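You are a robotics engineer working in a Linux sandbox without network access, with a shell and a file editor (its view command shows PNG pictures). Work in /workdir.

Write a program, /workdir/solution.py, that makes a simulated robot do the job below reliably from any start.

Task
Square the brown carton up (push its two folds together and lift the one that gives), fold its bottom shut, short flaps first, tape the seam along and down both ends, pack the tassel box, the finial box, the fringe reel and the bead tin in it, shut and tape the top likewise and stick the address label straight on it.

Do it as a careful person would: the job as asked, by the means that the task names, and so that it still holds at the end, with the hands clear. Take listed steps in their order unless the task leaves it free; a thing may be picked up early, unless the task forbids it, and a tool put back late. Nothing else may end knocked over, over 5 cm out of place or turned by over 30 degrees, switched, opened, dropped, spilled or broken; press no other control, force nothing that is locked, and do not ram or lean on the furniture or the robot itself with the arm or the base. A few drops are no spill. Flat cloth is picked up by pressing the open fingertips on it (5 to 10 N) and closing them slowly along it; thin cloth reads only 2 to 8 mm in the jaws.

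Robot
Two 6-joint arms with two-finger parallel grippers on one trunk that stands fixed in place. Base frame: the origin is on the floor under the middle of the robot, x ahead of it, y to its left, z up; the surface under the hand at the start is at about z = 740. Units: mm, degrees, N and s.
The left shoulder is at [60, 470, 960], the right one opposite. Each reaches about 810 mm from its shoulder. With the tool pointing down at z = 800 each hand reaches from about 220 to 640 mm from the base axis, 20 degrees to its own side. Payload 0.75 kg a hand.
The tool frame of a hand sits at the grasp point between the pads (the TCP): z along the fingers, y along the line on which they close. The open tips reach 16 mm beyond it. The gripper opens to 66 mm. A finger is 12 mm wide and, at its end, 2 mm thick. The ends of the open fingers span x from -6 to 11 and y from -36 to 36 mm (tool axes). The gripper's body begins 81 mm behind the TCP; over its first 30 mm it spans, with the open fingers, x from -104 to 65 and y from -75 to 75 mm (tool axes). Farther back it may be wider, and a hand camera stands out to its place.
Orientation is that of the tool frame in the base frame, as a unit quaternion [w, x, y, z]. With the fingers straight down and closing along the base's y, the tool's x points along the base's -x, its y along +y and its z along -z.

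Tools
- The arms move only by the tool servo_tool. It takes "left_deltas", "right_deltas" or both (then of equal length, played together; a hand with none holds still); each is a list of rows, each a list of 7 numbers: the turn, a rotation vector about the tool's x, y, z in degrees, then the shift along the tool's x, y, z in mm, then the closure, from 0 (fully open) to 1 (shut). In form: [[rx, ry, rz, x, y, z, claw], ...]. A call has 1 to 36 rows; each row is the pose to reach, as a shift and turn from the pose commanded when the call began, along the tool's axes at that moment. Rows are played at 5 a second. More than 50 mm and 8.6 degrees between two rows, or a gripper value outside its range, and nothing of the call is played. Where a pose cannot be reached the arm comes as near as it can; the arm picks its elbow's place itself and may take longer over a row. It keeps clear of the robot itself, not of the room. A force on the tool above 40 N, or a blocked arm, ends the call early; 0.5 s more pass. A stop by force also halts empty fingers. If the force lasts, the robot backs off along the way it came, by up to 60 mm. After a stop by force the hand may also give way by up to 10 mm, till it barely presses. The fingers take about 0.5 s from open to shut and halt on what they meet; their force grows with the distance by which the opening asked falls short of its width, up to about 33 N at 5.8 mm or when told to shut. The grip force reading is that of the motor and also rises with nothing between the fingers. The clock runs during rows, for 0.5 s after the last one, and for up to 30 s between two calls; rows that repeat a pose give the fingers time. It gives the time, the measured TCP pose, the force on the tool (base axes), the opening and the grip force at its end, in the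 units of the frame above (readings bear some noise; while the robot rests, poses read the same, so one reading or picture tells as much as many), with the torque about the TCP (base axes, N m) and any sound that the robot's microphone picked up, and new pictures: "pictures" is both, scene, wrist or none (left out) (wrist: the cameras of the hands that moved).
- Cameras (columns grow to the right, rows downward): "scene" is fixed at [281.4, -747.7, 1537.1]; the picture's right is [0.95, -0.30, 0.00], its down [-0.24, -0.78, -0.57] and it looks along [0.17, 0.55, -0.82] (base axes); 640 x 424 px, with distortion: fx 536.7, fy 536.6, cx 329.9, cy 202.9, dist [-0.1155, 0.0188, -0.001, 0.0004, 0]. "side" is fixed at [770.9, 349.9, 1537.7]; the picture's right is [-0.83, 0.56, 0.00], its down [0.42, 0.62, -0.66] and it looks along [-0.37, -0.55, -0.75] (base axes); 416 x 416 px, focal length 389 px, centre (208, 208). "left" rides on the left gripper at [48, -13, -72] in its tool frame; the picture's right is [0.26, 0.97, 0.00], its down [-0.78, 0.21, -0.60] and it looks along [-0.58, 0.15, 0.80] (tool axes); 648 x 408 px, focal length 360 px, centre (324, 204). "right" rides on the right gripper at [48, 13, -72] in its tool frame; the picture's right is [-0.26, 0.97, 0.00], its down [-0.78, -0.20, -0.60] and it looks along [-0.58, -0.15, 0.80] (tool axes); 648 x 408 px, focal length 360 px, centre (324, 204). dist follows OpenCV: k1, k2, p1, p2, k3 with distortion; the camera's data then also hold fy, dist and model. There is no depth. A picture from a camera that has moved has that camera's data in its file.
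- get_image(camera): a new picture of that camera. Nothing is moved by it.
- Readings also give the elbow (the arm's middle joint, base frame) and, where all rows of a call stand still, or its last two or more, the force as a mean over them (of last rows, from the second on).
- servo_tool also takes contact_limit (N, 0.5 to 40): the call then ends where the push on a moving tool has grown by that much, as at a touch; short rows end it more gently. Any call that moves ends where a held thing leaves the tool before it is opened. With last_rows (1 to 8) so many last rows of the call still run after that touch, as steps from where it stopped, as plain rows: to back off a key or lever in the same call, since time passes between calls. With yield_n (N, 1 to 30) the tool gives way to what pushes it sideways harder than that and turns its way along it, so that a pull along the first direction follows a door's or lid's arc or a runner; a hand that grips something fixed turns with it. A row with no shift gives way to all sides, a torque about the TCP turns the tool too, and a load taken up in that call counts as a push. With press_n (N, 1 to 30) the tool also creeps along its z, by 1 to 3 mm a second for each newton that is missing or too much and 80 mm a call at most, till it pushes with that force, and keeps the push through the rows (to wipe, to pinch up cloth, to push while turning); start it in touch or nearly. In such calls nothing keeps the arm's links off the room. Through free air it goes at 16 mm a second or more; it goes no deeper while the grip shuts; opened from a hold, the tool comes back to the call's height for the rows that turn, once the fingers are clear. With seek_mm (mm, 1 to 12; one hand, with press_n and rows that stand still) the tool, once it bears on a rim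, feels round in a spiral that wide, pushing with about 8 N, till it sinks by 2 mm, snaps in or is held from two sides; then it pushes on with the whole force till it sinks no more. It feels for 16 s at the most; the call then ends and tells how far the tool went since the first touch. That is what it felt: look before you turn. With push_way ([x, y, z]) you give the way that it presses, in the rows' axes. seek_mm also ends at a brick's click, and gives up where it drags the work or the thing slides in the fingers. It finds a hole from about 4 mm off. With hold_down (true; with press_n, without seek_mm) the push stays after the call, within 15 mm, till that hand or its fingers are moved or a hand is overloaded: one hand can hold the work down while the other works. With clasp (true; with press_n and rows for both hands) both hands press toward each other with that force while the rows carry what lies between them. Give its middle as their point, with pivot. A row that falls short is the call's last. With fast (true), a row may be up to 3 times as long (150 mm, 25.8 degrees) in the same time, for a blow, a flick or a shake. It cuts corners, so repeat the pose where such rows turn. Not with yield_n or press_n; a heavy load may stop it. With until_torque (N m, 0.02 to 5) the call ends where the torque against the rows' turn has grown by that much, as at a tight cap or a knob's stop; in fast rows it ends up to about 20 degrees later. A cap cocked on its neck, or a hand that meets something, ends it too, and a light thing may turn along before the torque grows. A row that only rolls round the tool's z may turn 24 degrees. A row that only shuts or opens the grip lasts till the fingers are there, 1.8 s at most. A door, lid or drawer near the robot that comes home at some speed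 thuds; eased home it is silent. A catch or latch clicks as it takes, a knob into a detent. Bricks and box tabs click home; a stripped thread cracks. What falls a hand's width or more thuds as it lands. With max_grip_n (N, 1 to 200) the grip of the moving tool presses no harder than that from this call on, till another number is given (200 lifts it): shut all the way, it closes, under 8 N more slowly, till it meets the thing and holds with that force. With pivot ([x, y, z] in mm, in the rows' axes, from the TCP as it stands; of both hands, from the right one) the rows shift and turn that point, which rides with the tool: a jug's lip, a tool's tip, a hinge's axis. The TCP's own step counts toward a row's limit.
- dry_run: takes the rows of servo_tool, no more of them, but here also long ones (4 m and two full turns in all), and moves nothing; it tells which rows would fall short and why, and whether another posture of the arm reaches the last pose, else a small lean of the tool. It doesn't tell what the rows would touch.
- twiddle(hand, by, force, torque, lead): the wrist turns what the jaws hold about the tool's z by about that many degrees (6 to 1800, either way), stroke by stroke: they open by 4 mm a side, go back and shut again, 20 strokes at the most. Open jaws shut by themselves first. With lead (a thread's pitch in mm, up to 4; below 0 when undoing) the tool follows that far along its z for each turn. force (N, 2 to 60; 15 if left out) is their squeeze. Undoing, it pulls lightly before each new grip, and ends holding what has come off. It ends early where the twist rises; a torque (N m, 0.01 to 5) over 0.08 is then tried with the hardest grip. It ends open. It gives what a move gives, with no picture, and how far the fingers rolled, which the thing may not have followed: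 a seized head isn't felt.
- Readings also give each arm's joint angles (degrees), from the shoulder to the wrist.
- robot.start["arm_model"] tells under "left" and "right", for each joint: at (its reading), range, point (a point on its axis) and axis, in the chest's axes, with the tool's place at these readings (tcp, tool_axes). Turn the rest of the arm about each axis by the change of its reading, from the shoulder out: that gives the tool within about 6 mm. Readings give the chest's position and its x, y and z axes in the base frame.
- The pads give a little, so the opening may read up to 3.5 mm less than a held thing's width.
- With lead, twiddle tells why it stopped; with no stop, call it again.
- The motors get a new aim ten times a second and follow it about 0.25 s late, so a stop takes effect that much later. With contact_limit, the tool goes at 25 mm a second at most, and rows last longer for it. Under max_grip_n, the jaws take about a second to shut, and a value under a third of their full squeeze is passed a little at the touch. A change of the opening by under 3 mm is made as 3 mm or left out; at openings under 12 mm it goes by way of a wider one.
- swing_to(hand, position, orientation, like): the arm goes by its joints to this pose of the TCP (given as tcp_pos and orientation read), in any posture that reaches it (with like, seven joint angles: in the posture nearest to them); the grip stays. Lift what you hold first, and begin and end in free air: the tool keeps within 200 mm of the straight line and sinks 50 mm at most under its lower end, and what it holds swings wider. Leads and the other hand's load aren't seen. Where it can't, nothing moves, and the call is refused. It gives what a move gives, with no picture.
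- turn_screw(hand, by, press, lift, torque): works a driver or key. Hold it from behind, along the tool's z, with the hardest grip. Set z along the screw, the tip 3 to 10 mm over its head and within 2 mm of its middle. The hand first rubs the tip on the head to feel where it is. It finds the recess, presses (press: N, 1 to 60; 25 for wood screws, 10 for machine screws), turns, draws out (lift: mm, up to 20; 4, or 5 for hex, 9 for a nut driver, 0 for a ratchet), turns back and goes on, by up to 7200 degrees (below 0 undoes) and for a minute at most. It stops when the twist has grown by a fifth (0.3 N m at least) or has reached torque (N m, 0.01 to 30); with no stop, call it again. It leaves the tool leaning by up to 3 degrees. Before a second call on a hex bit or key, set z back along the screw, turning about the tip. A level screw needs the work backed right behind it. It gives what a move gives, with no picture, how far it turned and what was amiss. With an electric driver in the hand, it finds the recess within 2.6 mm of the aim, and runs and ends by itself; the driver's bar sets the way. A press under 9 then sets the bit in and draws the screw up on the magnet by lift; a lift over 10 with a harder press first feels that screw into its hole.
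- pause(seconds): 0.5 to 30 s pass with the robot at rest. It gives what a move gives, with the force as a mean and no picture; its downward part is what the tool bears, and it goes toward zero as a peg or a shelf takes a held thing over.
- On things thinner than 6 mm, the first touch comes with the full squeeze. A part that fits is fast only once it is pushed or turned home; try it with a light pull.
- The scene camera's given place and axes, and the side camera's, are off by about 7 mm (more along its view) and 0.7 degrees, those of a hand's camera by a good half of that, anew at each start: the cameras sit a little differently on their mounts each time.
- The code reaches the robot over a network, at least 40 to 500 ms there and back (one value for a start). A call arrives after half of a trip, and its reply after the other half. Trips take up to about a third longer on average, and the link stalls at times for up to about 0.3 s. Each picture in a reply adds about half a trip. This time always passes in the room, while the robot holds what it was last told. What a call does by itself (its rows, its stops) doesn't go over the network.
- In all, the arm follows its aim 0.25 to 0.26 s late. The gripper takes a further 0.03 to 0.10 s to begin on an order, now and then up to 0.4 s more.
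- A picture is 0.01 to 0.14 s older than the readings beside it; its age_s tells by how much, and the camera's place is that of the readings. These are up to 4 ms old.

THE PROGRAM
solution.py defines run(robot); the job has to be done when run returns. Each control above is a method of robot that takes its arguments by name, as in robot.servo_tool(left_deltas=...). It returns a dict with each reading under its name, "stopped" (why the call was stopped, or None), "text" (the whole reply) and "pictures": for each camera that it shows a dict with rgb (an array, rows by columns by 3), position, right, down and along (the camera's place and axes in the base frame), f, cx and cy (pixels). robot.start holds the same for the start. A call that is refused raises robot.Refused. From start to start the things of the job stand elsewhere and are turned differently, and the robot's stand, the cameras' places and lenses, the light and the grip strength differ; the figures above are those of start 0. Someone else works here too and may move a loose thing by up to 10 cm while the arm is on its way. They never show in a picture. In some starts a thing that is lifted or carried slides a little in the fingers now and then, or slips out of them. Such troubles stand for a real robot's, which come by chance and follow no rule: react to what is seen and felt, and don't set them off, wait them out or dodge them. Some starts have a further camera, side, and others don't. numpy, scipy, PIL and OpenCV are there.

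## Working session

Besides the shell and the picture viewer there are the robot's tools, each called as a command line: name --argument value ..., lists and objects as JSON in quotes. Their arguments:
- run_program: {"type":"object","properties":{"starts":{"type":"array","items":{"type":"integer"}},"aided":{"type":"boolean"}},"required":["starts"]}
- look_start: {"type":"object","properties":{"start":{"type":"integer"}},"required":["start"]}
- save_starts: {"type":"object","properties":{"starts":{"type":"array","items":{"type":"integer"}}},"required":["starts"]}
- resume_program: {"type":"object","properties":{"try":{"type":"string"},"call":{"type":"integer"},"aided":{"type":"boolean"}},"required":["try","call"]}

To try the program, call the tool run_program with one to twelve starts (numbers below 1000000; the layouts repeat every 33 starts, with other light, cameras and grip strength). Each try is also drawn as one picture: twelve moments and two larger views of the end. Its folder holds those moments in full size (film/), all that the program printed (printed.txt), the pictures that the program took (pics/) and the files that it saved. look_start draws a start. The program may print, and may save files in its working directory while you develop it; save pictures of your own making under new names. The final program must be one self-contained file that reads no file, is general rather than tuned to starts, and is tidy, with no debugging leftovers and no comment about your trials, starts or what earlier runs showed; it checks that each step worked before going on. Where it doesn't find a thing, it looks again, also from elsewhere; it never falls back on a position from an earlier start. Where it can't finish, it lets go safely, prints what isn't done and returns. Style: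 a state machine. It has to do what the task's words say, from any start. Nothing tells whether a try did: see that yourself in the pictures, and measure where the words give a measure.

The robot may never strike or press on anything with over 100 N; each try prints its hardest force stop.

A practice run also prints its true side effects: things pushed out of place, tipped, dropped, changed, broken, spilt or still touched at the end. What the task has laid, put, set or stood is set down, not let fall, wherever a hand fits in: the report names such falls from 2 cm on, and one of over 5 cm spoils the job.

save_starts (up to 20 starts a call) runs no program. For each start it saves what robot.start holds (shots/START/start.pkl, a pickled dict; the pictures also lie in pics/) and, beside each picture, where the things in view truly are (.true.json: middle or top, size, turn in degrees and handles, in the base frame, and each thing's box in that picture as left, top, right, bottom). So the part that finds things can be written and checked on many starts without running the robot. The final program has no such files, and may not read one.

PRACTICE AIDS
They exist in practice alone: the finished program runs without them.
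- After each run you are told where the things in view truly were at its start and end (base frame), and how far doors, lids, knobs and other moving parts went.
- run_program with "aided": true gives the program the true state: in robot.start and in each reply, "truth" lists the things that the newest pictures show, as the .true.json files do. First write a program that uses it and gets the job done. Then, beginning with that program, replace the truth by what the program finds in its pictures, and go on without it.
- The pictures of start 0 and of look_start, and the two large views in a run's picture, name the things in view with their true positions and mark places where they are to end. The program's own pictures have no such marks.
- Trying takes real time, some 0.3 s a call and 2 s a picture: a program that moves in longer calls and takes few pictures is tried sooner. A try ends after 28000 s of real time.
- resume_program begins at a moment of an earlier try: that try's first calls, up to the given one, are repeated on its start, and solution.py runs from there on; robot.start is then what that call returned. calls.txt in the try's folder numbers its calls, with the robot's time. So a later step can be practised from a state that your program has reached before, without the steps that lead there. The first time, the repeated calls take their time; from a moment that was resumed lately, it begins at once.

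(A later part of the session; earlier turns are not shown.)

View /workdir/v/m.png

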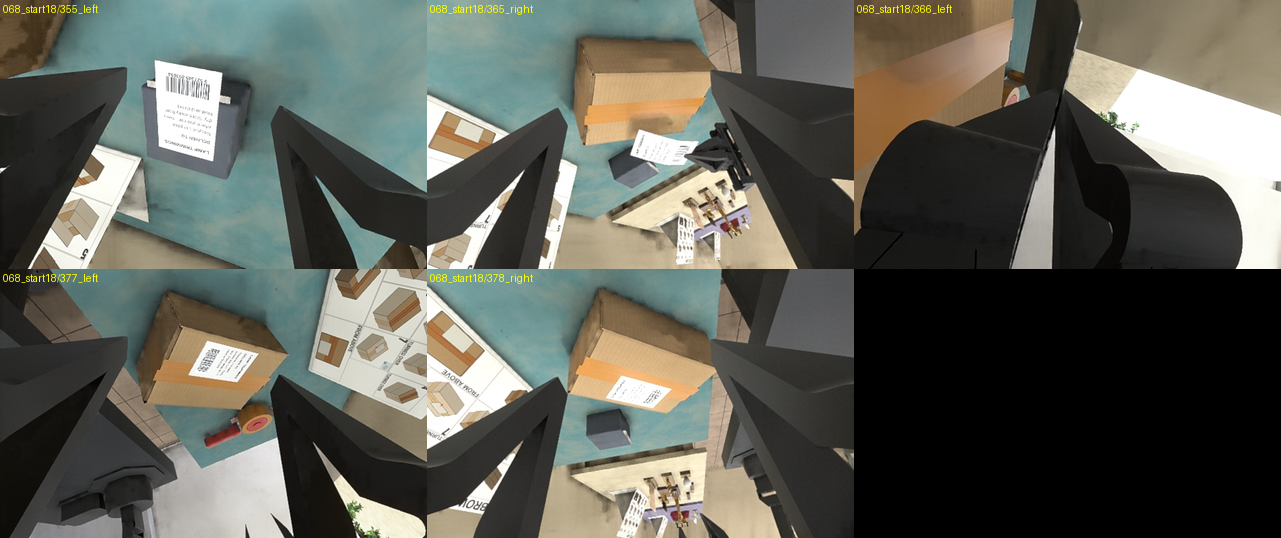

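```bash
cd /workdir; wc -l src/*.py; ls; ls dev
```

```text
   145 src/10_geometry.py
   393 src/20_arms.py
   293 src/30_seeing.py
    82 src/35_things.py
    79 src/38_survey.py
    70 src/39_scene.py
   237 src/40_carton.py
   156 src/50_tape.py
   111 src/60_goods.py
    66 src/70_label.py
   118 src/80_places.py
   395 src/85_job.py
  2145 total
__pycache__
dev
dry.py
dryall.sh
lg.sh
lib
mk.sh
mont.py
mv.py
pic.py
pics
runs
sh.sh
shots
solution.py
src
start0
truth.py
v
zoom.py
a1.py
a2.py
cal.json
ck.py
col.py
dev.py
ed.py
off.py
old
ref54.pkl
resume.txt
seetest.py
t1.py
t2.py
t3.py
t4.py
tables.pkl
x1.py
x2.py
```

```bash
cd /workdir; cat src/10_geometry.py src/20_arms.py
```

```text
from collections import Counter
from contextlib import contextmanager, suppress
from itertools import product

import cv2
import numpy as np
from numpy.lib.stride_tricks import sliding_window_view
from scipy.ndimage import map_coordinates
from scipy.optimize import least_squares
from scipy.spatial.transform import Rotation

# ---------------------------------------------------------------- geometry

TABLE = 740.0
HANDS = ("left", "right")
UP = np.array([0.0, 0.0, 1.0])


def vec(*values):
    return np.array(values, float)


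def unit(v):
    return np.asarray(v, float) / np.linalg.norm(v)


def wrap(angle, period=360.0):
    return (angle + period / 2) % period - period / 2


def cos_sin(angle):
    return np.cos(np.radians(angle)), np.sin(np.radians(angle))


def heading(angle):
    return vec(*cos_sin(angle), 0)


def azimuth(v):
    return np.degrees(np.arctan2(v[1], v[0]))


def rot_x(angle):
    c, s = cos_sin(angle)
    return np.array([[1, 0, 0], [0, c, -s], [0, s, c]])


def rot_y(angle):
    c, s = cos_sin(angle)
    return np.array([[c, 0, s], [0, 1, 0], [-s, 0, c]])


def rot_z(angle):
    c, s = cos_sin(angle)
    return np.array([[c, -s, 0], [s, c, 0], [0, 0, 1]])


def turn(rotvec):
    return cv2.Rodrigues(np.radians(np.asarray(rotvec, float)))[0]


def rotvec_of(matrix):
    return np.degrees(Rotation.from_matrix(matrix).as_rotvec())


def to_quaternion(matrix):
    x, y, z, w = Rotation.from_matrix(matrix).as_quat()
    return [float(w), float(x), float(y), float(z)]


def axes_zy(z, y):
    """Axes with the given z, and y as near to the given one as it can be."""
    z = unit(z)
    y = unit(np.asarray(y, float) - z * np.dot(y, z))
    return np.column_stack([np.cross(y, z), y, z])


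def aim(towards, lean, roll=0.0):
    """Tool axes: fingers down, leaning towards an azimuth, then rolled."""
    return rot_z(towards) @ rot_y(180 - lean) @ rot_z(roll)


class Pose:
    """A place and axes; poses chain with @ and map points by being called."""

    def __init__(self, p, R=None):
        self.p = np.array(p, float)
        self.R = np.eye(3) if R is None else R

    def __matmul__(self, other):
        return Pose(self.p + self.R @ other.p, self.R @ other.R)

    def __call__(self, points):
        return np.asarray(points, float) @ self.R.T + self.p

    def inverse(self):
        return Pose(-self.R.T @ self.p, self.R.T)

    def shifted(self, by):
        return Pose(self.p + by, self.R)

    def blend(self, other, t, about=(0, 0, 0)):
        """Part of the way to another pose; the point `about` goes straight."""
        axes = self.R @ turn(t * rotvec_of(self.R.T @ other.R))
        return Pose((1 - t) * self(about) + t * other(about) - axes @ about, axes)

    def apart(self, other):
        return np.linalg.norm(other.p - self.p), np.linalg.norm(rotvec_of(self.R.T @ other.R))

    @property
    def yaw(self):
        return azimuth(self.R[:, 0])


def block(middle, size):
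    return vec(*middle) + np.array(list(product((-0.5, 0.5), repeat=3))) * size


def drum(middle, size):
    return vec(*middle) + np.array([(*cos_sin(a), z) for a in range(0, 360, 15) for z in (-1, 1)]) * size / 2


class Solid:
    """Blocks along a pose's axes, one round each of the parts (sets of points in that pose's frame)."""

    def __init__(self, pose, *parts):
        low, high = np.array([(part.min(0), part.max(0)) for part in parts]).swapaxes(0, 1)
        self.pose, self.middles, self.halves = pose, (high + low) / 2, (high - low) / 2

    def distance(self, points):
        """How far points lie outside; below 0 inside."""
        over = np.abs(((points - self.pose.p) @ self.pose.R)[:, None] - self.middles) - self.halves
        return (np.linalg.norm(np.maximum(over, 0), axis=2) + np.minimum(over.max(2), 0)).min(1)


class Trouble(Exception):
    """A step did not work."""


class Slip(Trouble):
    """What a hand held has left its fingers."""


class GiveUp(Exception):
    """A step has not worked after several tries."""
# ---------------------------------------------------------------- arms

UPPER_ARM = vec(60, 0, 300)
FOREARM = 300.0
HAND_LENGTH = 199.7
TIP = 16.0
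OPENING = 66.0
JOINT_LOW = vec(-175, -104, 11.3, -175, -105, -175)
JOINT_HIGH = vec(175, 70, 178, 175, 126, 175)
STRAIGHT = 10.0  # degrees of wrist bend, under which its two rolls cannot be told apart
GIVE = vec(0.67, 0.162, 0.165, 0.9, 0.62, 2.6)  # degrees that a joint yields to one N m
DRAG = vec(0.22, 0.55, 0.40, 0.11, 0.07, 0.27)  # degrees that it trails by its friction
HAND_BALLS = np.array([(0, 0, -180, 42), (0, 0, -140, 42), (-45, 0, -108, 36), (-78, 0, -108, 36), (44, 0, -84, 34),
                       *((0, y, -96, 26) for y in (-58, -20, 20, 58))])  # x, y, z, radius
FINGER_BALLS = np.array([(0, 1, 10, 7), (0, 4, -10, 10), (0, 7, -35, 15), (0, 10, -62, 19)])
MARGIN = 30.0  # kept from everything on the way through free air


class Way:
    """A waypoint of one hand; what is left out stays, except the push, which ends."""

    def __init__(self, pose=None, gap=None, push=(0, 0, 0)):
        self.pose, self.gap, self.push = pose, gap, vec(*push)


def tip_at(point, axes):
    """The TCP pose that has the fingertips at a point."""
    return Pose(vec(*point) - TIP * axes[:, 2], axes)


def finely(poses):
    """A path of poses, in steps short enough to follow the wrist by."""
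    steps = poses[:1]
    for start, end in zip(poses, poses[1:]):
        count = int(np.max(np.divide(start.apart(end), (40, 8)))) + 1
        steps += [start.blend(end, (i + 1) / count) for i in range(count)]
    return steps


class Arm:
    """One arm: its kinematics, the errors of its readings and what it was last told."""

    def __init__(self, name):
        self.name = name
        self.side = 1 if name == "right" else -1
        self.shoulder = vec(60, -470 * self.side, 960)
        self.errors = np.zeros(15)  # joint zeros, base shift, camera shift, camera turn
        self.read = self.sent = self.goal = None
        self.astray = False  # the servo has fallen short, so that `sent` is not quite what it holds to
        self.gap = self.gap_goal = OPENING
        self.force = np.zeros(3)
        self.push = np.zeros(3)
        self.trail = np.zeros(6)
        self.empty()

    def empty(self):
        self.held = 0.0  # the width of what the fingers hold
        self.load = (0.0, np.zeros(3))  # weight in N and its place in the tool's axes
        self.point = vec(0, 0, TIP)  # where the hand, or what it holds, pushes
        self.carried = np.zeros((0, 4))  # balls round what it holds

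    def chain(self, q):
        """Joint axes, points on them and the TCP pose of the ideal arm."""
        s = self.side
        base = rot_z(s * q[0])
        elbow = self.shoulder + base @ rot_y(q[1]) @ UPPER_ARM
        fore = base @ rot_y(q[1] + q[2])
        wrist = elbow + FOREARM * fore[:, 2]
        rolled = fore @ rot_z(s * q[3])
        tool = rolled @ rot_y(q[4]) @ rot_z(s * q[5])
        axes = np.array([s * UP, base[:, 1], base[:, 1], s * fore[:, 2], rolled[:, 1], s * tool[:, 2]])
        points = np.array([self.shoulder, self.shoulder, elbow, wrist, wrist, wrist])
        return axes, points, Pose(wrist + HAND_LENGTH * tool[:, 2], tool)

    def forward(self, q):
        return self.chain(q)[2]

    def inverse(self, pose, near=None):
        """Joint angles of the ideal arm; beyond its reach, those of the stretched arm."""
        s = self.side
        w = pose.p - HAND_LENGTH * pose.R[:, 2] - self.shoulder
        upper = np.linalg.norm(UPPER_ARM)
        kink = np.degrees(np.arctan2(UPPER_ARM[0], UPPER_ARM[2]))
        c = (w @ w - upper ** 2 - FOREARM ** 2) / (2 * upper * FOREARM)
        bend = np.arccos(np.clip(c, -1, 1))
        lift = np.arctan2(np.hypot(w[0], w[1]), w[2])
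        lift -= np.arctan2(FOREARM * np.sin(bend), upper + FOREARM * np.cos(bend))
        yaw, q2, q3 = azimuth(w), np.degrees(lift) - kink, np.degrees(bend) + kink
        m = (rot_z(yaw) @ rot_y(q2 + q3)).T @ pose.R
        q4, q6 = azimuth(m[:, 2]), azimuth((-m[2, 0], m[2, 1]))
        q5 = np.degrees(np.arccos(np.clip(m[2, 2], -1, 1)))
        both = [vec(s * yaw, q2, q3, s * q4, q5, s * q6),
                vec(s * yaw, q2, q3, s * wrap(q4 + 180), -q5, s * wrap(q6 + 180))]
        if near is None:
            return min(both, key=lambda q: abs(q[3]))
        for q in both:
            q[[3, 5]] = near[[3, 5]] + wrap(q[[3, 5]] - near[[3, 5]])
        return min(both, key=lambda q: np.abs(q - near).sum())

    def true_pose(self, q, errors=None):
        errors = self.errors if errors is None else errors
        return self.forward(q + errors[:6]).shifted(errors[6:9])

    def joints_for(self, pose, near=None):
        """The joint readings at which the tool truly has this pose."""
        zeros = self.errors[:6]
        return self.inverse(pose.shifted(-self.errors[6:9]), None if near is None else near + zeros) - zeros

    def room(self, q):
        """Degrees left to the nearest joint limit; not over 0 if the arm is stretched out."""
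        return min((q + self.errors[:6] - JOINT_LOW).min(), (q - JOINT_LOW).min(), (JOINT_HIGH - q).min())

    def postures(self, poses):
        """For each way of holding the wrist, the joint angles along a path of poses."""
        plain = self.joints_for(poses[0])
        flipped = plain * vec(1, 1, 1, 1, -1, 1) + vec(0, 0, 0, 180, 0, 180)
        flipped[[3, 5]] = wrap(flipped[[3, 5]])
        tracks = []
        for q in (plain, flipped):
            track = []
            for pose in poses:
                q = self.joints_for(pose, q)
                track.append(q)
            tracks.append(np.array(track))
        return tracks

    def track_room(self, track):
        """Degrees left to the limits along a track; a wrist that rolls fast counts as a limit."""
        jerk = np.abs(np.diff(track[:, 3], prepend=track[0, 3])).max()
        return min(min(self.room(q) for q in track), 60 - jerk)

    def best_track(self, poses):
        """The roomier posture; of two with room enough, the nearer."""
        return max(self.postures(poses), key=lambda t: min(self.track_room(t), 20) - np.abs(t[0] - self.goal).max() / 100)

    def hover(self, q, height):
        """Joint angles that have the fingertips higher up, with the wrist held as it is."""
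        def miss(bends):
            tip = self.true_pose(np.r_[q[0], bends, q[3:]])((0, 0, TIP)) - target
            return [tip[2], tip @ heading(self.side * q[0]) / 2, (bends[1] - q[2]) / 10]

        if height <= 0:
            return q
        target = self.true_pose(q)((0, 0, TIP)) + height * UP
        return np.r_[q[0], least_squares(miss, q[1:3], bounds=((-100, min(25, q[2] - 1)), (90, 180))).x, q[3:]]

    def balls(self, q):
        """Middles and radii of balls that cover the forearm, the hand and what it holds."""
        _, points, tool = self.chain(q + self.errors[:6])
        finger = FINGER_BALLS + vec(0, self.gap_goal / 2, 0, 0)
        hand = np.vstack([HAND_BALLS, finger, finger * vec(1, -1, 1, 1), self.carried])
        middles = np.vstack([np.linspace(points[2], points[3], 7), tool(hand[:, :3])]) + self.errors[6:9]
        return middles, np.r_[np.full(7, 38), hand[:, 3]]

    @property
    def pose(self):
        return self.true_pose(self.read)

    @property
    def aimed(self):
        return self.true_pose(self.goal)

    @property
    def busy(self):
        return self.held > 0 or self.push.any()

    @property
    def lag(self):
        """How far the point at which the hand pushes lies from where it was sent."""
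        return self.pose(self.point) - self.aimed(self.point)

    def command_for(self, q, trail, push):
        """The pose to ask for, so that the soft joints come to q and press with the push."""
        axes, points, tool = self.chain(q)
        shoulder, elbow, wrist = points[1:4]
        loads = [(1, -7.85 * UP, shoulder + 0.65 * (elbow - shoulder)),
                 (2, -3.14 * UP, elbow + 0.35 * (wrist - elbow)),
                 (3, -3.92 * UP, elbow + 0.85 * (wrist - elbow)),
                 (4, -1.08 * UP, wrist + 45 * tool.R[:, 2]),
                 (5, -5.40 * UP, wrist + tool.R @ vec(-12, 0, 105)),
                 (5, -self.load[0] * UP, tool(self.load[1])),
                 (5, -push, tool(self.point))]
        torque = np.zeros(6)
        for last, force, place in loads:
            torque[:last + 1] += np.sum(np.cross(place - points, force) * axes, axis=1)[:last + 1] / 1000
        return self.forward(q - GIVE * torque + DRAG * trail)


class Robot:
    """Moves the hands along true poses in the base frame."""

    def __init__(self, link):
        self.link = link
        self.heard = []
        self.arms = {name: Arm(name) for name in HANDS}
        self.left, self.right = self.arms["left"], self.arms["right"]
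        self.things = {"table": Solid(Pose(TABLE * UP), block((500, 0, -100), (4000, 4000, 200))),
                       "platform": Solid(Pose(TABLE * UP), block((0, 0, 43), (372, 1400, 100))),
                       "leaflet": Solid(Pose((610, -230, TABLE), rot_y(38)), block((100, 0, 150), (200, 500, 300)))}
        self.note(link.start)
        for arm in self.arms.values():
            arm.goal = arm.read

    def other(self, arm):
        return self.right if arm is self.left else self.left

    def note(self, reply):
        for name, arm in self.arms.items():
            if name + "_tcp_pos" in reply:
                arm.read = np.delete(vec(*reply[name + "_joint angles"]), 2)
                arm.gap, arm.force = reply[name + "_finger_gap"], vec(*reply[name + "_ft_force"])
        for line in reply["text"].splitlines():
            if line.startswith("heard"):
                self.heard += re.findall(r"\w+", line)[1:]
        return reply

    def sounds(self):
        """What has been heard since the last asking."""
        heard, self.heard = self.heard, []
        return heard

    def swing(self, arm, q):
        """Goes by the joints through free air; also settles what the commanded pose is."""
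        pose = arm.command_for(q, np.zeros(6), np.zeros(3))
        try:
            reply = self.link.swing_to(hand=arm.name, position=pose.p.tolist(), orientation=to_quaternion(pose.R),
                                       like=np.insert(q, 2, 0).tolist())
        except self.link.Refused as why:
            raise Trouble(f"the {arm.name} arm cannot swing: {why}")
        self.note(reply)
        arm.sent, arm.goal, arm.trail, arm.push, arm.astray = pose, q, np.zeros(6), np.zeros(3), False
        if reply["stopped"]:
            self.halted()
            raise Trouble(reply["stopped"])

    def halted(self):
        """A stop leaves both hands commanded to stay where they are."""
        for arm in self.arms.values():
            arm.goal, arm.trail, arm.push = arm.read, np.zeros(6), np.zeros(3)
            arm.sent = arm.command_for(arm.read, arm.trail, arm.push)

    def plan(self, legs, speed, spin):
        """Rows of (joints, gap, push) for each hand that the legs name."""
        arms = [arm for arm in self.arms.values() if any(arm.name in leg for leg in legs)]
        now = {arm.name: (arm.goal, arm.gap_goal, arm.push) for arm in arms}
        rows = []
        for leg in legs:
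            count, ends = leg.get("rows", 1), {}
            for arm in arms:
                q, gap, push = now[arm.name]
                way = leg.get(arm.name, Way(push=push))
                start = arm.true_pose(q)
                target = start if way.pose is None else way.pose
                by_joints = not isinstance(target, Pose)
                if by_joints:
                    track = [arm.true_pose(q + t * (target - q)) for t in np.linspace(0, 1, 9)]
                    shift, angle = 8 * np.max([a.apart(b) for a, b in zip(track, track[1:])], axis=0)
                else:
                    shift, angle = start.apart(target)
                count = max(count, 5 * shift / leg.get("speed", speed), 5 * angle / leg.get("spin", spin))
                ends[arm.name] = (start, target, by_joints, gap if way.gap is None else way.gap, way.push)
            count = int(np.ceil(count - 1e-6))
            begin = dict(now)
            for t in np.arange(1, count + 1) / count:
                for arm in arms:
                    start, target, by_joints, gap, push = ends[arm.name]
                    q0, gap0, push0 = begin[arm.name]
                    if by_joints:
                        q = q0 + t * (target - q0)
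                    else:
                        q = arm.joints_for(start.blend(target, t, arm.point), now[arm.name][0])
                    if (q < JOINT_LOW - 4).any() or (q > JOINT_HIGH + 2).any():
                        raise Trouble(f"the {arm.name} arm cannot reach {np.round(arm.true_pose(q).p)}")
                    now[arm.name] = (q, gap0 + t * (gap - gap0), push0 + t * (push - push0))
                rows.append(dict(now))
        return arms, rows

    def commands(self, arms, rows):
        """The poses and gaps to ask for, in steps that one row of the servo can take."""
        steps, before = [], {arm.name: (arm.sent, arm.gap_goal) for arm in arms}
        for row in rows:
            after = {}
            for arm in arms:
                q, gap, push = row[arm.name]
                arm.trail = np.clip(arm.trail + (q - arm.goal) / (0.5 * DRAG), -1, 1)
                arm.goal, arm.gap_goal, arm.push = q, gap, push
                after[arm.name] = (arm.command_for(q, arm.trail, push), gap)
            shift, angle = np.max([before[name][0].apart(after[name][0]) for name in after], axis=0)
            count = int(max(shift / 48, angle / 8.3)) + 1
            steps += [{name: (before[name][0].blend(pose, (i + 1) / count), gap) for name, (pose, gap) in after.items()}
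                      for i in range(count)]
            before = after
        return steps

    def move(self, *legs, speed=200.0, spin=37.0, **options):
        """Plays legs of the form {hand: Way}; a Way holds a pose or joint angles."""
        arms, rows = self.plan(legs, speed, spin)
        steps = self.commands(arms, rows)
        for first in range(0, len(steps), 36):
            deltas = {}
            for arm in arms:
                origin = arm.sent.inverse()
                deltas[arm.name + "_deltas"] = lines = []
                for arm.sent, gap in (step[arm.name] for step in steps[first:first + 36]):
                    delta = origin @ arm.sent
                    lines.append([*rotvec_of(delta.R).tolist(), *delta.p.tolist(),
                                  float(np.clip(1 - gap / OPENING, 0, 1))])
            reply = self.note(self.link.servo_tool(**deltas, **options))
            if reply["stopped"]:
                self.halted()
                for arm in arms:
                    arm.gap_goal = OPENING * (1 - deltas[arm.name + "_deltas"][-1][-1])
            for arm in arms:
                arm.astray |= f"{arm.name} hand out of reach" in reply["text"]
                if arm.gap < arm.held - 13:
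                    arm.empty()
                    raise Slip(f"the {arm.name} hand has lost what it held")
            if reply["stopped"]:
                raise Trouble(reply["stopped"])

    def clearance(self, arm, q, other_q=None, leave_out=()):
        """The least gap from an arm to the things in the room and to the other arm, if its joints are given."""
        middles, radii = arm.balls(q)
        gaps = [solid.distance(middles) for name, solid in self.things.items() if name not in leave_out]
        if other_q is not None:
            theirs, their_radii = self.other(arm).balls(other_q)
            gaps.append((np.linalg.norm(middles[:, None] - theirs, axis=2) - their_radii).min(1))
        return (np.min(gaps, axis=0) - radii).min()

    def shortfall(self, routes):
        """By how much routes that are played together come too near to anything, except about their ends."""
        tracks = {name: np.vstack([np.linspace(a, b, 8 + 24 * (i == 2)) for i, (a, b) in enumerate(zip(route, route[1:]))])
                  for name, route in routes.items()}
        worst = 0.0
        for name, track in tracks.items():
            arm, other = self.arms[name], HANDS[name == "left"]
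            others = tracks.get(other, [self.arms[other].goal] * len(track))
            gaps = vec(*(self.clearance(arm, q, other_q) for q, other_q in zip(track, others)))
            places = np.array([arm.forward(q).p for q in track])
            needed = [np.interp(np.linalg.norm(places - places[end], axis=1), (130, 230), (min(gaps[end] - 5, MARGIN), MARGIN))
                      for end in (0, -1)]
            worst = max(worst, (np.minimum(*needed) - gaps).max())
        return worst

    def route(self, arm, end):
        """Joint angles on a way up, across and down that is no higher than need be."""
        routes = []
        for level in (TABLE, 830, 900, 980, 1060, 1140, 1220):
            rise, fall = (level - arm.true_pose(q)((0, 0, TIP))[2] for q in (arm.goal, end))
            route = [arm.goal, arm.hover(arm.goal, rise / 2), arm.hover(arm.goal, rise),
                     arm.hover(end, fall), arm.hover(end, fall / 2), end]
            routes.append((self.shortfall({arm.name: route}), route))
            if routes[-1][0] == 0:
                break
        return min(routes, key=lambda pair: pair[0])[1]

    def travel(self, **paths):
        """Takes each hand through free air to the start of its path, in a posture that suits the whole path."""
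        self.reach({name: Way(self.arms[name].best_track(finely([way.pose for way in path]))[0], path[0].gap)
                    for name, path in paths.items()})

    def reach(self, leg):
        """Goes to joint angles; the servo cannot pass a straight wrist, so that bit is swung."""
        routes = {name: self.route(self.arms[name], way.pose) for name, way in leg.items()}
        if len(routes) > 1 and self.shortfall(routes) > 5:
            for name in sorted(routes, key=lambda name: self.shortfall({name: routes[name]})):
                self.reach({name: leg[name]})
            return
        if self.shortfall(routes) > MARGIN - 5:
            raise Trouble(f"no free way for the {' and '.join(routes)} hand")
        legs = [{name: Way(route[i], leg[name].gap if i > 2 else None) for name, route in routes.items()
                 if i == 5 or (route[i] != route[i - 1]).any()} for i in range(1, 6)]
        before, beyond = {}, {}
        for name, (_, _, start, end, _, _) in routes.items():
            if start[4] * end[4] < 0 or min(abs(start[4]), abs(end[4])) < STRAIGHT - 1:
                span = end[4] - start[4] or 1e-3
                first, last = np.clip(sorted((bend - start[4]) / span for bend in (-STRAIGHT, STRAIGHT)), 0, 1)
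                beyond[name] = start + last * (end - start)
                before[name] = Way(start + first * (end - start), leg[name].gap)
        if beyond:
            self.move(*filter(None, legs[:2]), {**legs[2], **before})
            for name, q in beyond.items():
                self.swing(self.arms[name], q)
            legs = legs[2:]
        self.move(*filter(None, legs))
        for arm in (self.arms[name] for name in leg if self.arms[name].astray):
            self.swing(arm, arm.goal)

    def go(self, arm, *ways, **options):
        self.move(*({arm.name: way if isinstance(way, Way) else Way(way)} for way in ways), **options)

    def set_gap(self, arm, gap, rows=3, **options):
        self.move({arm.name: Way(gap=gap, push=arm.push)}, {"rows": rows}, **options)
```

```bash
cd /workdir; sed -i '1i import re' src/10_geometry.py; head -5 src/10_geometry.py; cat src/85_job.py
```

```text
import re
from collections import Counter
from contextlib import contextmanager, suppress
from itertools import product

# ---------------------------------------------------------------- the job

FOLD_PUSH = 17.0  # N at the first try
STARTED = 10.0  # degrees between the walls, from which a light push opens them further
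SQUARED = 60.0  # degrees between the walls, from which the clasp does the rest
DROOPS = (0, 0, 2.5, -2.5)  # degrees of the gun in the fingers that each strip on a seam allows for
TRIES = 4  # at a step
MOST_TROUBLES = 12


class Job:
    """A state machine. A state acts, checks and names the next state; after a trouble it comes again."""

    def __init__(self, link):
        self.robot = Robot(link)
        self.scene = Scene(self.robot)
        self.table = self.plan = self.gun_home = self.hold = self.picked_at = None
        self.doubts = []  # the looks that the carton may have since it was handled
        self.shots = []  # the last pictures of it
        self.packed, self.gun_out = [], False
        self.tries = Counter()
        self.begin("bottom")

    def begin(self, end):
        self.end = end  # of the carton, which is to be closed next
        self.short, self.rests = 0, dict.fromkeys(HANDS, 0)  # the angles of its short flaps and of each hand's long one
        self.level = False  # the short flaps are taken to lie low enough for the long ones
        self.unbroken = False  # a strip of tape has been heard to run all the way

    def run(self):
        state, troubles = self.survey, 0
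        try:
            while state:
                try:
                    state = state()
                except Trouble as why:
                    print(f"{state.__name__}: {why}")
                    troubles += 1
                    if troubles > MOST_TROUBLES:
                        raise GiveUp("too much has gone wrong")
                    self.recover()
        except GiveUp as why:
            print(f"Not done: the job from the step '{state.__name__}' at the carton's {self.end} on ({why}).")
            self.withdraw()

    def attempt(self, step, most=TRIES):
        self.tries[step, self.end] += 1
        if self.tries[step, self.end] > most:
            raise GiveUp(f"cannot {step}")
        return self.tries[step, self.end]

    def recover(self):
        """Backs both hands out of whatever they were doing."""
        robot = self.robot
        for arm in robot.arms.values():
            if not arm.held and arm.gap > arm.gap_goal + 8:
                with suppress(Trouble):
                    let_go(robot, arm, OPENING)
        with suppress(Trouble):
            robot.move({name: Way(arm.pose @ Pose((0, 0, -20))) for name, arm in robot.arms.items()}, speed=60)
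        for arm in robot.arms.values():
            with suppress(Trouble):
                robot.go(arm, *(arm.hover(arm.goal, share * min(1000 - arm.pose.p[2], 200)) for share in (0.3, 0.6, 1)), speed=100)
                robot.swing(arm, arm.read)

    def withdraw(self):
        """Puts down what is held and takes the hands away."""
        self.recover()
        with suppress(Trouble):
            if self.holding():
                self.set_aside()
            if self.holding_gun():
                self.lay_gun_down()
        for arm in self.robot.arms.values():
            with suppress(Trouble):
                if not arm.held:
                    stand_by(self.robot, arm)

    # The carton

    def carton(self):
        """The carton; the free hands look at it anew if it has been handled."""
        if self.doubts:
            robot, middle = self.robot, np.vstack(self.scene["carton"].parts()).mean(0)
            free = [arm for arm in robot.arms.values() if not arm.busy]
            self.shots = look_from(robot, **{free[0].name: carton_view(robot, free[0], middle, -50, 130, 420)}) if len(free) == 1 else []
            self.shots += look_from(robot, **{arm.name: carton_view(robot, arm, middle) for arm in free})
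            if not self.scene.see("carton", self.shots, self.doubts):
                self.shots = self.scene.search("carton", self.doubts)
            self.doubts = []
        return self.scene["carton"]

    def expect(self, place, *looks):
        self.scene.note("carton", Thing(looks[0], *place[:3]))
        self.doubts = list(looks)

    def standing(self, shut=False):
        """The standing carton's look, with the long flaps shut or at rest."""
        return standing_look(self.end, self.short, *((90, 90) if shut else self.rests.values()))

    def stance(self):
        carton = self.carton()
        return stance_of(carton.look.up, *carton.values[:4])

    def is_at(self, place, within):
        return (np.abs(self.carton().values[:3] - place) <= within).all()

    def is_shut(self):
        seam = seam_of(self.stance())
        shut = is_shut(self.shots[-1], seam)
        self.scene.see("carton", self.shots, [self.standing(shut)])
        return shut

    def bring_to(self, place, within=(14, 14, 6)):
        """Slides the standing carton to a place."""
        while not self.is_at(place, within):
            self.attempt("slide the carton", 10)
            look, start = self.carton().look, self.stance()
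            self.doubts = [look]
            slide_carton(self.robot, start, stance_of(self.end, *place))
            self.expect(place, look)

    # The goods

    def holding(self):
        return self.hold is not None and self.hold.arm.held > 0 and not self.holding_gun()

    def fetch(self, name):
        def hover(place):
            self.hold = hold_for(self.robot, name, place)
            stand_by(self.robot, self.robot.other(self.hold.arm))
            self.hold.hover(place)
            return self.hold.arm

        if not self.holding():
            self.picked_at = self.scene.approach(name, hover)
            self.hold.pick(self.picked_at)

    @contextmanager
    def carrying(self):
        """The good that is held is no thing on the table, unless it slips: then it is taken to lie under the hand."""
        name, look = self.hold.name, LOOKS[self.hold.name]
        self.scene.forget(name)
        try:
            yield
        except Slip:
            self.scene.note(name, Thing(look, *self.hold.arm.pose.p[:2], self.picked_at.yaw))
            raise

    def set_aside(self):
        """Puts the good that is held where the work leaves it alone, or back if that place is taken.

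        The right hand only hands it on.
        """
        hold = self.hold
        place = on_table(*self.plan.parking(hold.name, self.picked_at.p, self.table, hold.arm))
        with self.carrying():
            if not hold.put(place):
                place = self.picked_at
                if not hold.put(place):
                    raise Trouble(f"no place for the {hold.name}")
        self.scene.note(hold.name, Thing(LOOKS[hold.name], *place.p[:2], place.yaw))
        if place is self.picked_at:
            self.scene.confirm([name for name in GOODS if name not in self.packed])

    # The tape gun

    def holding_gun(self):
        return self.robot.right.held == HANDLE_WIDTH

    def fetch_gun(self):
        robot, scene = self.robot, self.scene
        gun = scene.approach("tape gun", lambda place: hover_over_gun(robot, place))
        self.gun_home, self.gun_out = self.gun_home or scene["tape gun"], True
        take_gun(robot, gun)
        scene.forget("tape gun")

    def lay_gun_down(self):
        self.scene.forget("tape gun")
        return_gun(self.robot, self.gun_home.place)
        self.scene.note("tape gun", self.gun_home)
        self.gun_out = False

    # The states

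    def survey(self):
        self.attempt("make out the things on the table", 2)
        robot, scene = self.robot, self.scene
        for arm in robot.arms.values():
            robot.swing(arm, arm.read)
        shots = look_round(robot)
        for name, thing in calibrate(shots, list(robot.arms.values())).items():
            scene.note(name, thing)
        for name in LOOKS:
            if name not in scene.things:
                scene.search(name)
        self.table = table_in(shots, scene.things.values())
        return self.make_room

    def make_room(self):
        """Sets aside the goods that are in the way."""
        self.carton()
        self.plan = plan = Plan(self.scene)
        plan.choose_opening()
        if not self.holding() and not plan.in_the_way():
            self.scene.confirm(GOODS)
        names = [name for name in plan.in_the_way() if self.tries[f"set the {name} aside", self.end] < TRIES]
        if not self.holding() and not names:
            return self.draw_near
        name = self.hold.name if self.holding() else names[0]
        self.attempt(f"set the {name} aside", 2 * TRIES)
        self.fetch(name)
        self.set_aside()
        return self.make_room

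    def draw_near(self):
        """Draws the flat carton to where both hands can open it."""
        if self.doubts:
            return self.make_room
        carton, plan = self.carton(), self.plan
        if not plan.drag or self.tries["drag the carton", self.end] == TRIES:
            return self.square_up
        self.attempt("drag the carton")
        self.doubts = [carton.look]
        drag_carton(self.robot, carton.values[:3], plan.drag)
        self.expect(plan.opening, lying_look(FLAT, 1))
        return self.draw_near

    def square_up(self):
        carton = self.carton()
        wall = carton.values[3]
        if wall > SQUARED:
            return self.stand_up
        if wall < STARTED:
            tries = self.attempt("make the folds give", 6)
            self.doubts = looks = [lying_look(angle, 8) for angle in (20, 4)]
            start_folds(self.robot, carton.place, max(wall, FLAT), min(FOLD_PUSH + 4 * (tries - 1), 32))
        else:
            self.attempt("square the carton up")
            self.doubts = looks = [lying_look(angle, 10) for angle in (74, 45, 20)]
            square_carton(self.robot, carton.place, wall)
        self.expect(carton.values, *looks)
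        return self.square_up

    def stand_up(self):
        """The clasp also makes the carton truly square."""
        carton = self.carton()
        slant = abs(carton.values[3] - 90)
        if carton.look.up == "bottom" and slant < 10 and self.is_at(STANDING_PLACE, (25, 25, 12)):
            return self.fold_short
        if carton.look.up == "side" and carton.values[3] < SQUARED:
            return self.square_up
        self.attempt("stand the carton on its top", 6)
        start = self.stance()
        self.doubts = looks = [self.standing(), lying_look(74, 10)]
        turn_carton(self.robot, start, stance_of("bottom", *STANDING_PLACE), (0, 180), (20, -15), 25 + 55 * np.tan(np.radians(slant)))
        self.expect(STANDING_PLACE, *looks)
        return self.stand_up

    def fold_short(self):
        tries = self.attempt("fold the short flaps", 5)
        limp = self.end == "bottom" and not self.short
        if not limp:
            self.bring_to(STANDING_PLACE if self.end == "bottom" else PACKING_PLACE, (25, 25, 12))
        elif abs(self.carton().values[3] - 90) > 10 or not self.is_at(STANDING_PLACE, (25, 25, 12)):
            return self.stand_up
        place, seam = self.carton().values[:3], seam_of(self.stance())
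        self.doubts = [self.standing(), *[standing_look("bottom", 0, 0, 0, 115)] * limp]
        if fold_short_flaps(self.robot, seam, limp, (0, -5, 5)[(tries - 1) % 3]):
            self.doubts[0] = standing_look(self.end, 90, 0, 0)
            if self.is_at(place, (25, 25, 12)):
                self.short, self.level = 90, True
                return self.fold_long
        return self.fold_short

    def fold_long(self):
        if not self.level and not any(self.rests.values()):
            return self.fold_short
        self.attempt("fold the long flaps", 6)
        if self.doubts:
            self.doubts = [self.standing()]
        self.bring_to(self.plan.closing, (9, 9, 4))
        place, seam = self.carton().values[:3], seam_of(self.stance())
        self.doubts, self.level = [self.standing()], False
        fold_long_flaps(self.robot, seam, self.rests)
        self.expect(place + FOLD_DRIFT, self.standing(shut=True), self.standing())
        return self.tape

    def tape(self):
        """The left hand holds the long flaps down till the tape does."""
        if not self.robot.left.busy:
            return self.put_gun_back
        self.attempt("get at the seam", 7)
        if not self.is_shut():
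            raise Trouble("the long flaps are not shut")
        seam, rack = seam_of(self.stance()), np.clip(0.8 * (90 - self.carton().values[3]), -3, 3)
        if None in wall_tilts(self.robot.right, seam):
            raise Trouble("the seam is out of the gun's reach")
        self.doubts = [self.standing(shut=True), self.standing()]
        self.fetch_gun()
        droop = DROOPS[self.attempt("tape the seam", len(DROOPS)) - 1]
        self.unbroken |= tape_seam(self.robot, seam, rack, droop)
        return self.put_gun_back

    def put_gun_back(self):
        if self.gun_out:
            self.attempt("put the tape gun back", 6)
            stand_by(self.robot, self.robot.left)
            if not self.holding_gun():
                self.fetch_gun()
            self.lay_gun_down()
        self.doubts = [self.standing(shut=True), self.standing()]
        return self.check_tape

    def check_tape(self):
        """The strip has to show all the way; unless it was also heard to run unbroken, more of them are laid."""
        if not self.is_shut():
            return self.fold_long
        robot, seam, strips = self.robot, seam_of(self.stance()), self.tries["tape the seam", self.end]
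        share = tape_share(self.shots + look_from(robot, right=carton_view(robot, robot.right, seam((-60, 0, 0)), 90, 280, 220)), seam)
        whole = share > 0.92 if self.unbroken else share == 1 and strips > 2
        if whole or strips >= len(DROOPS):
            if not whole:
                print(f"Not done: the tape on the carton's {self.end} is not whole.")
            return self.turn_over if self.end == "bottom" else self.label
        self.bring_to(self.plan.closing + FOLD_DRIFT, (12, 12, 4))
        hold_down(robot, seam_of(self.stance()))
        self.doubts = [self.standing(shut=True)]
        return self.tape

    def turn_over(self):
        """The carton's outline is much the same whichever side is up, so the tape has to tell."""
        def tape_seen(look):
            return self.scene.see("carton", self.shots, [look]) and tape_share(self.shots, pose_of(self.stance()) @ BOTTOM_SEAM)

        place, looks = self.plan.turning, [standing_look("top", 0, 0, 0), lying_look(90, 2, 90), self.standing(shut=True)]
        if self.doubts:
            self.carton()
            self.scene.see("carton", self.shots, [max(looks, key=lambda look: min(tape_seen(look), 0.5))])
        if self.carton().look.up == "top":
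            self.begin("top")
            return self.pack
        self.attempt("turn the carton over")
        if self.carton().look.up == "bottom":
            self.bring_to(place, (20, 20, 6))
        start, self.doubts = self.stance(), looks
        turn_carton(self.robot, start, stance_of("top", *place), range(-30, 31, 10), (0, 25))
        self.expect(place, *looks)
        return self.turn_over

    def pack(self):
        for name in GOODS:
            if name not in self.packed:
                self.attempt(f"pack the {name}", 5)
                if self.holding() and not self.is_at(PACKING_PLACE, (15, 15, 8)):
                    self.set_aside()
                self.bring_to(PACKING_PLACE, (15, 15, 8))
                stance = self.stance()
                self.fetch(name)
                if not self.hold.fit_to_stow:
                    self.set_aside()
                    return self.pack
                self.doubts = [self.standing()]
                with self.carrying():
                    stow(self.robot, name, stance)
                self.packed.append(name)
                return self.pack
        return self.fold_short

    def label(self):
        robot, scene = self.robot, self.scene
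        spot = seam_of(self.stance()) @ LABEL_SPOT
        label = scene.approach("label", lambda place: hover_over_label(robot, place)).shifted(LABEL[2] * UP)
        grip, ease = label_grip(robot, label, spot)
        aside = self.plan.closing - (0, 50, 0)
        if ease < 9 and self.carton().values[1] > aside[1] + 20 and self.plan.clearance(zones_at(aside, *CLOSING_ZONES)) > 5:
            self.bring_to(aside)
            return self.label
        self.attempt("stick the label on", 3)
        self.doubts = [self.standing(shut=True)]
        take_label(robot, label, grip, spot)
        stick_label(robot, spot, grip)
        return self.check_label

    def check_label(self):
        spot = seam_of(self.stance()) @ LABEL_SPOT
        label = locate(self.shots, [sheet_look(spot.p[2])], (), (*spot.p[:2], spot.yaw))
        if label is None:
            return self.label
        print(f"The label is on, {abs(wrap(label.values[2] - spot.yaw, 90)):.0f} degrees askew.")
        return None


def run(robot):
    Job(robot).run()
```

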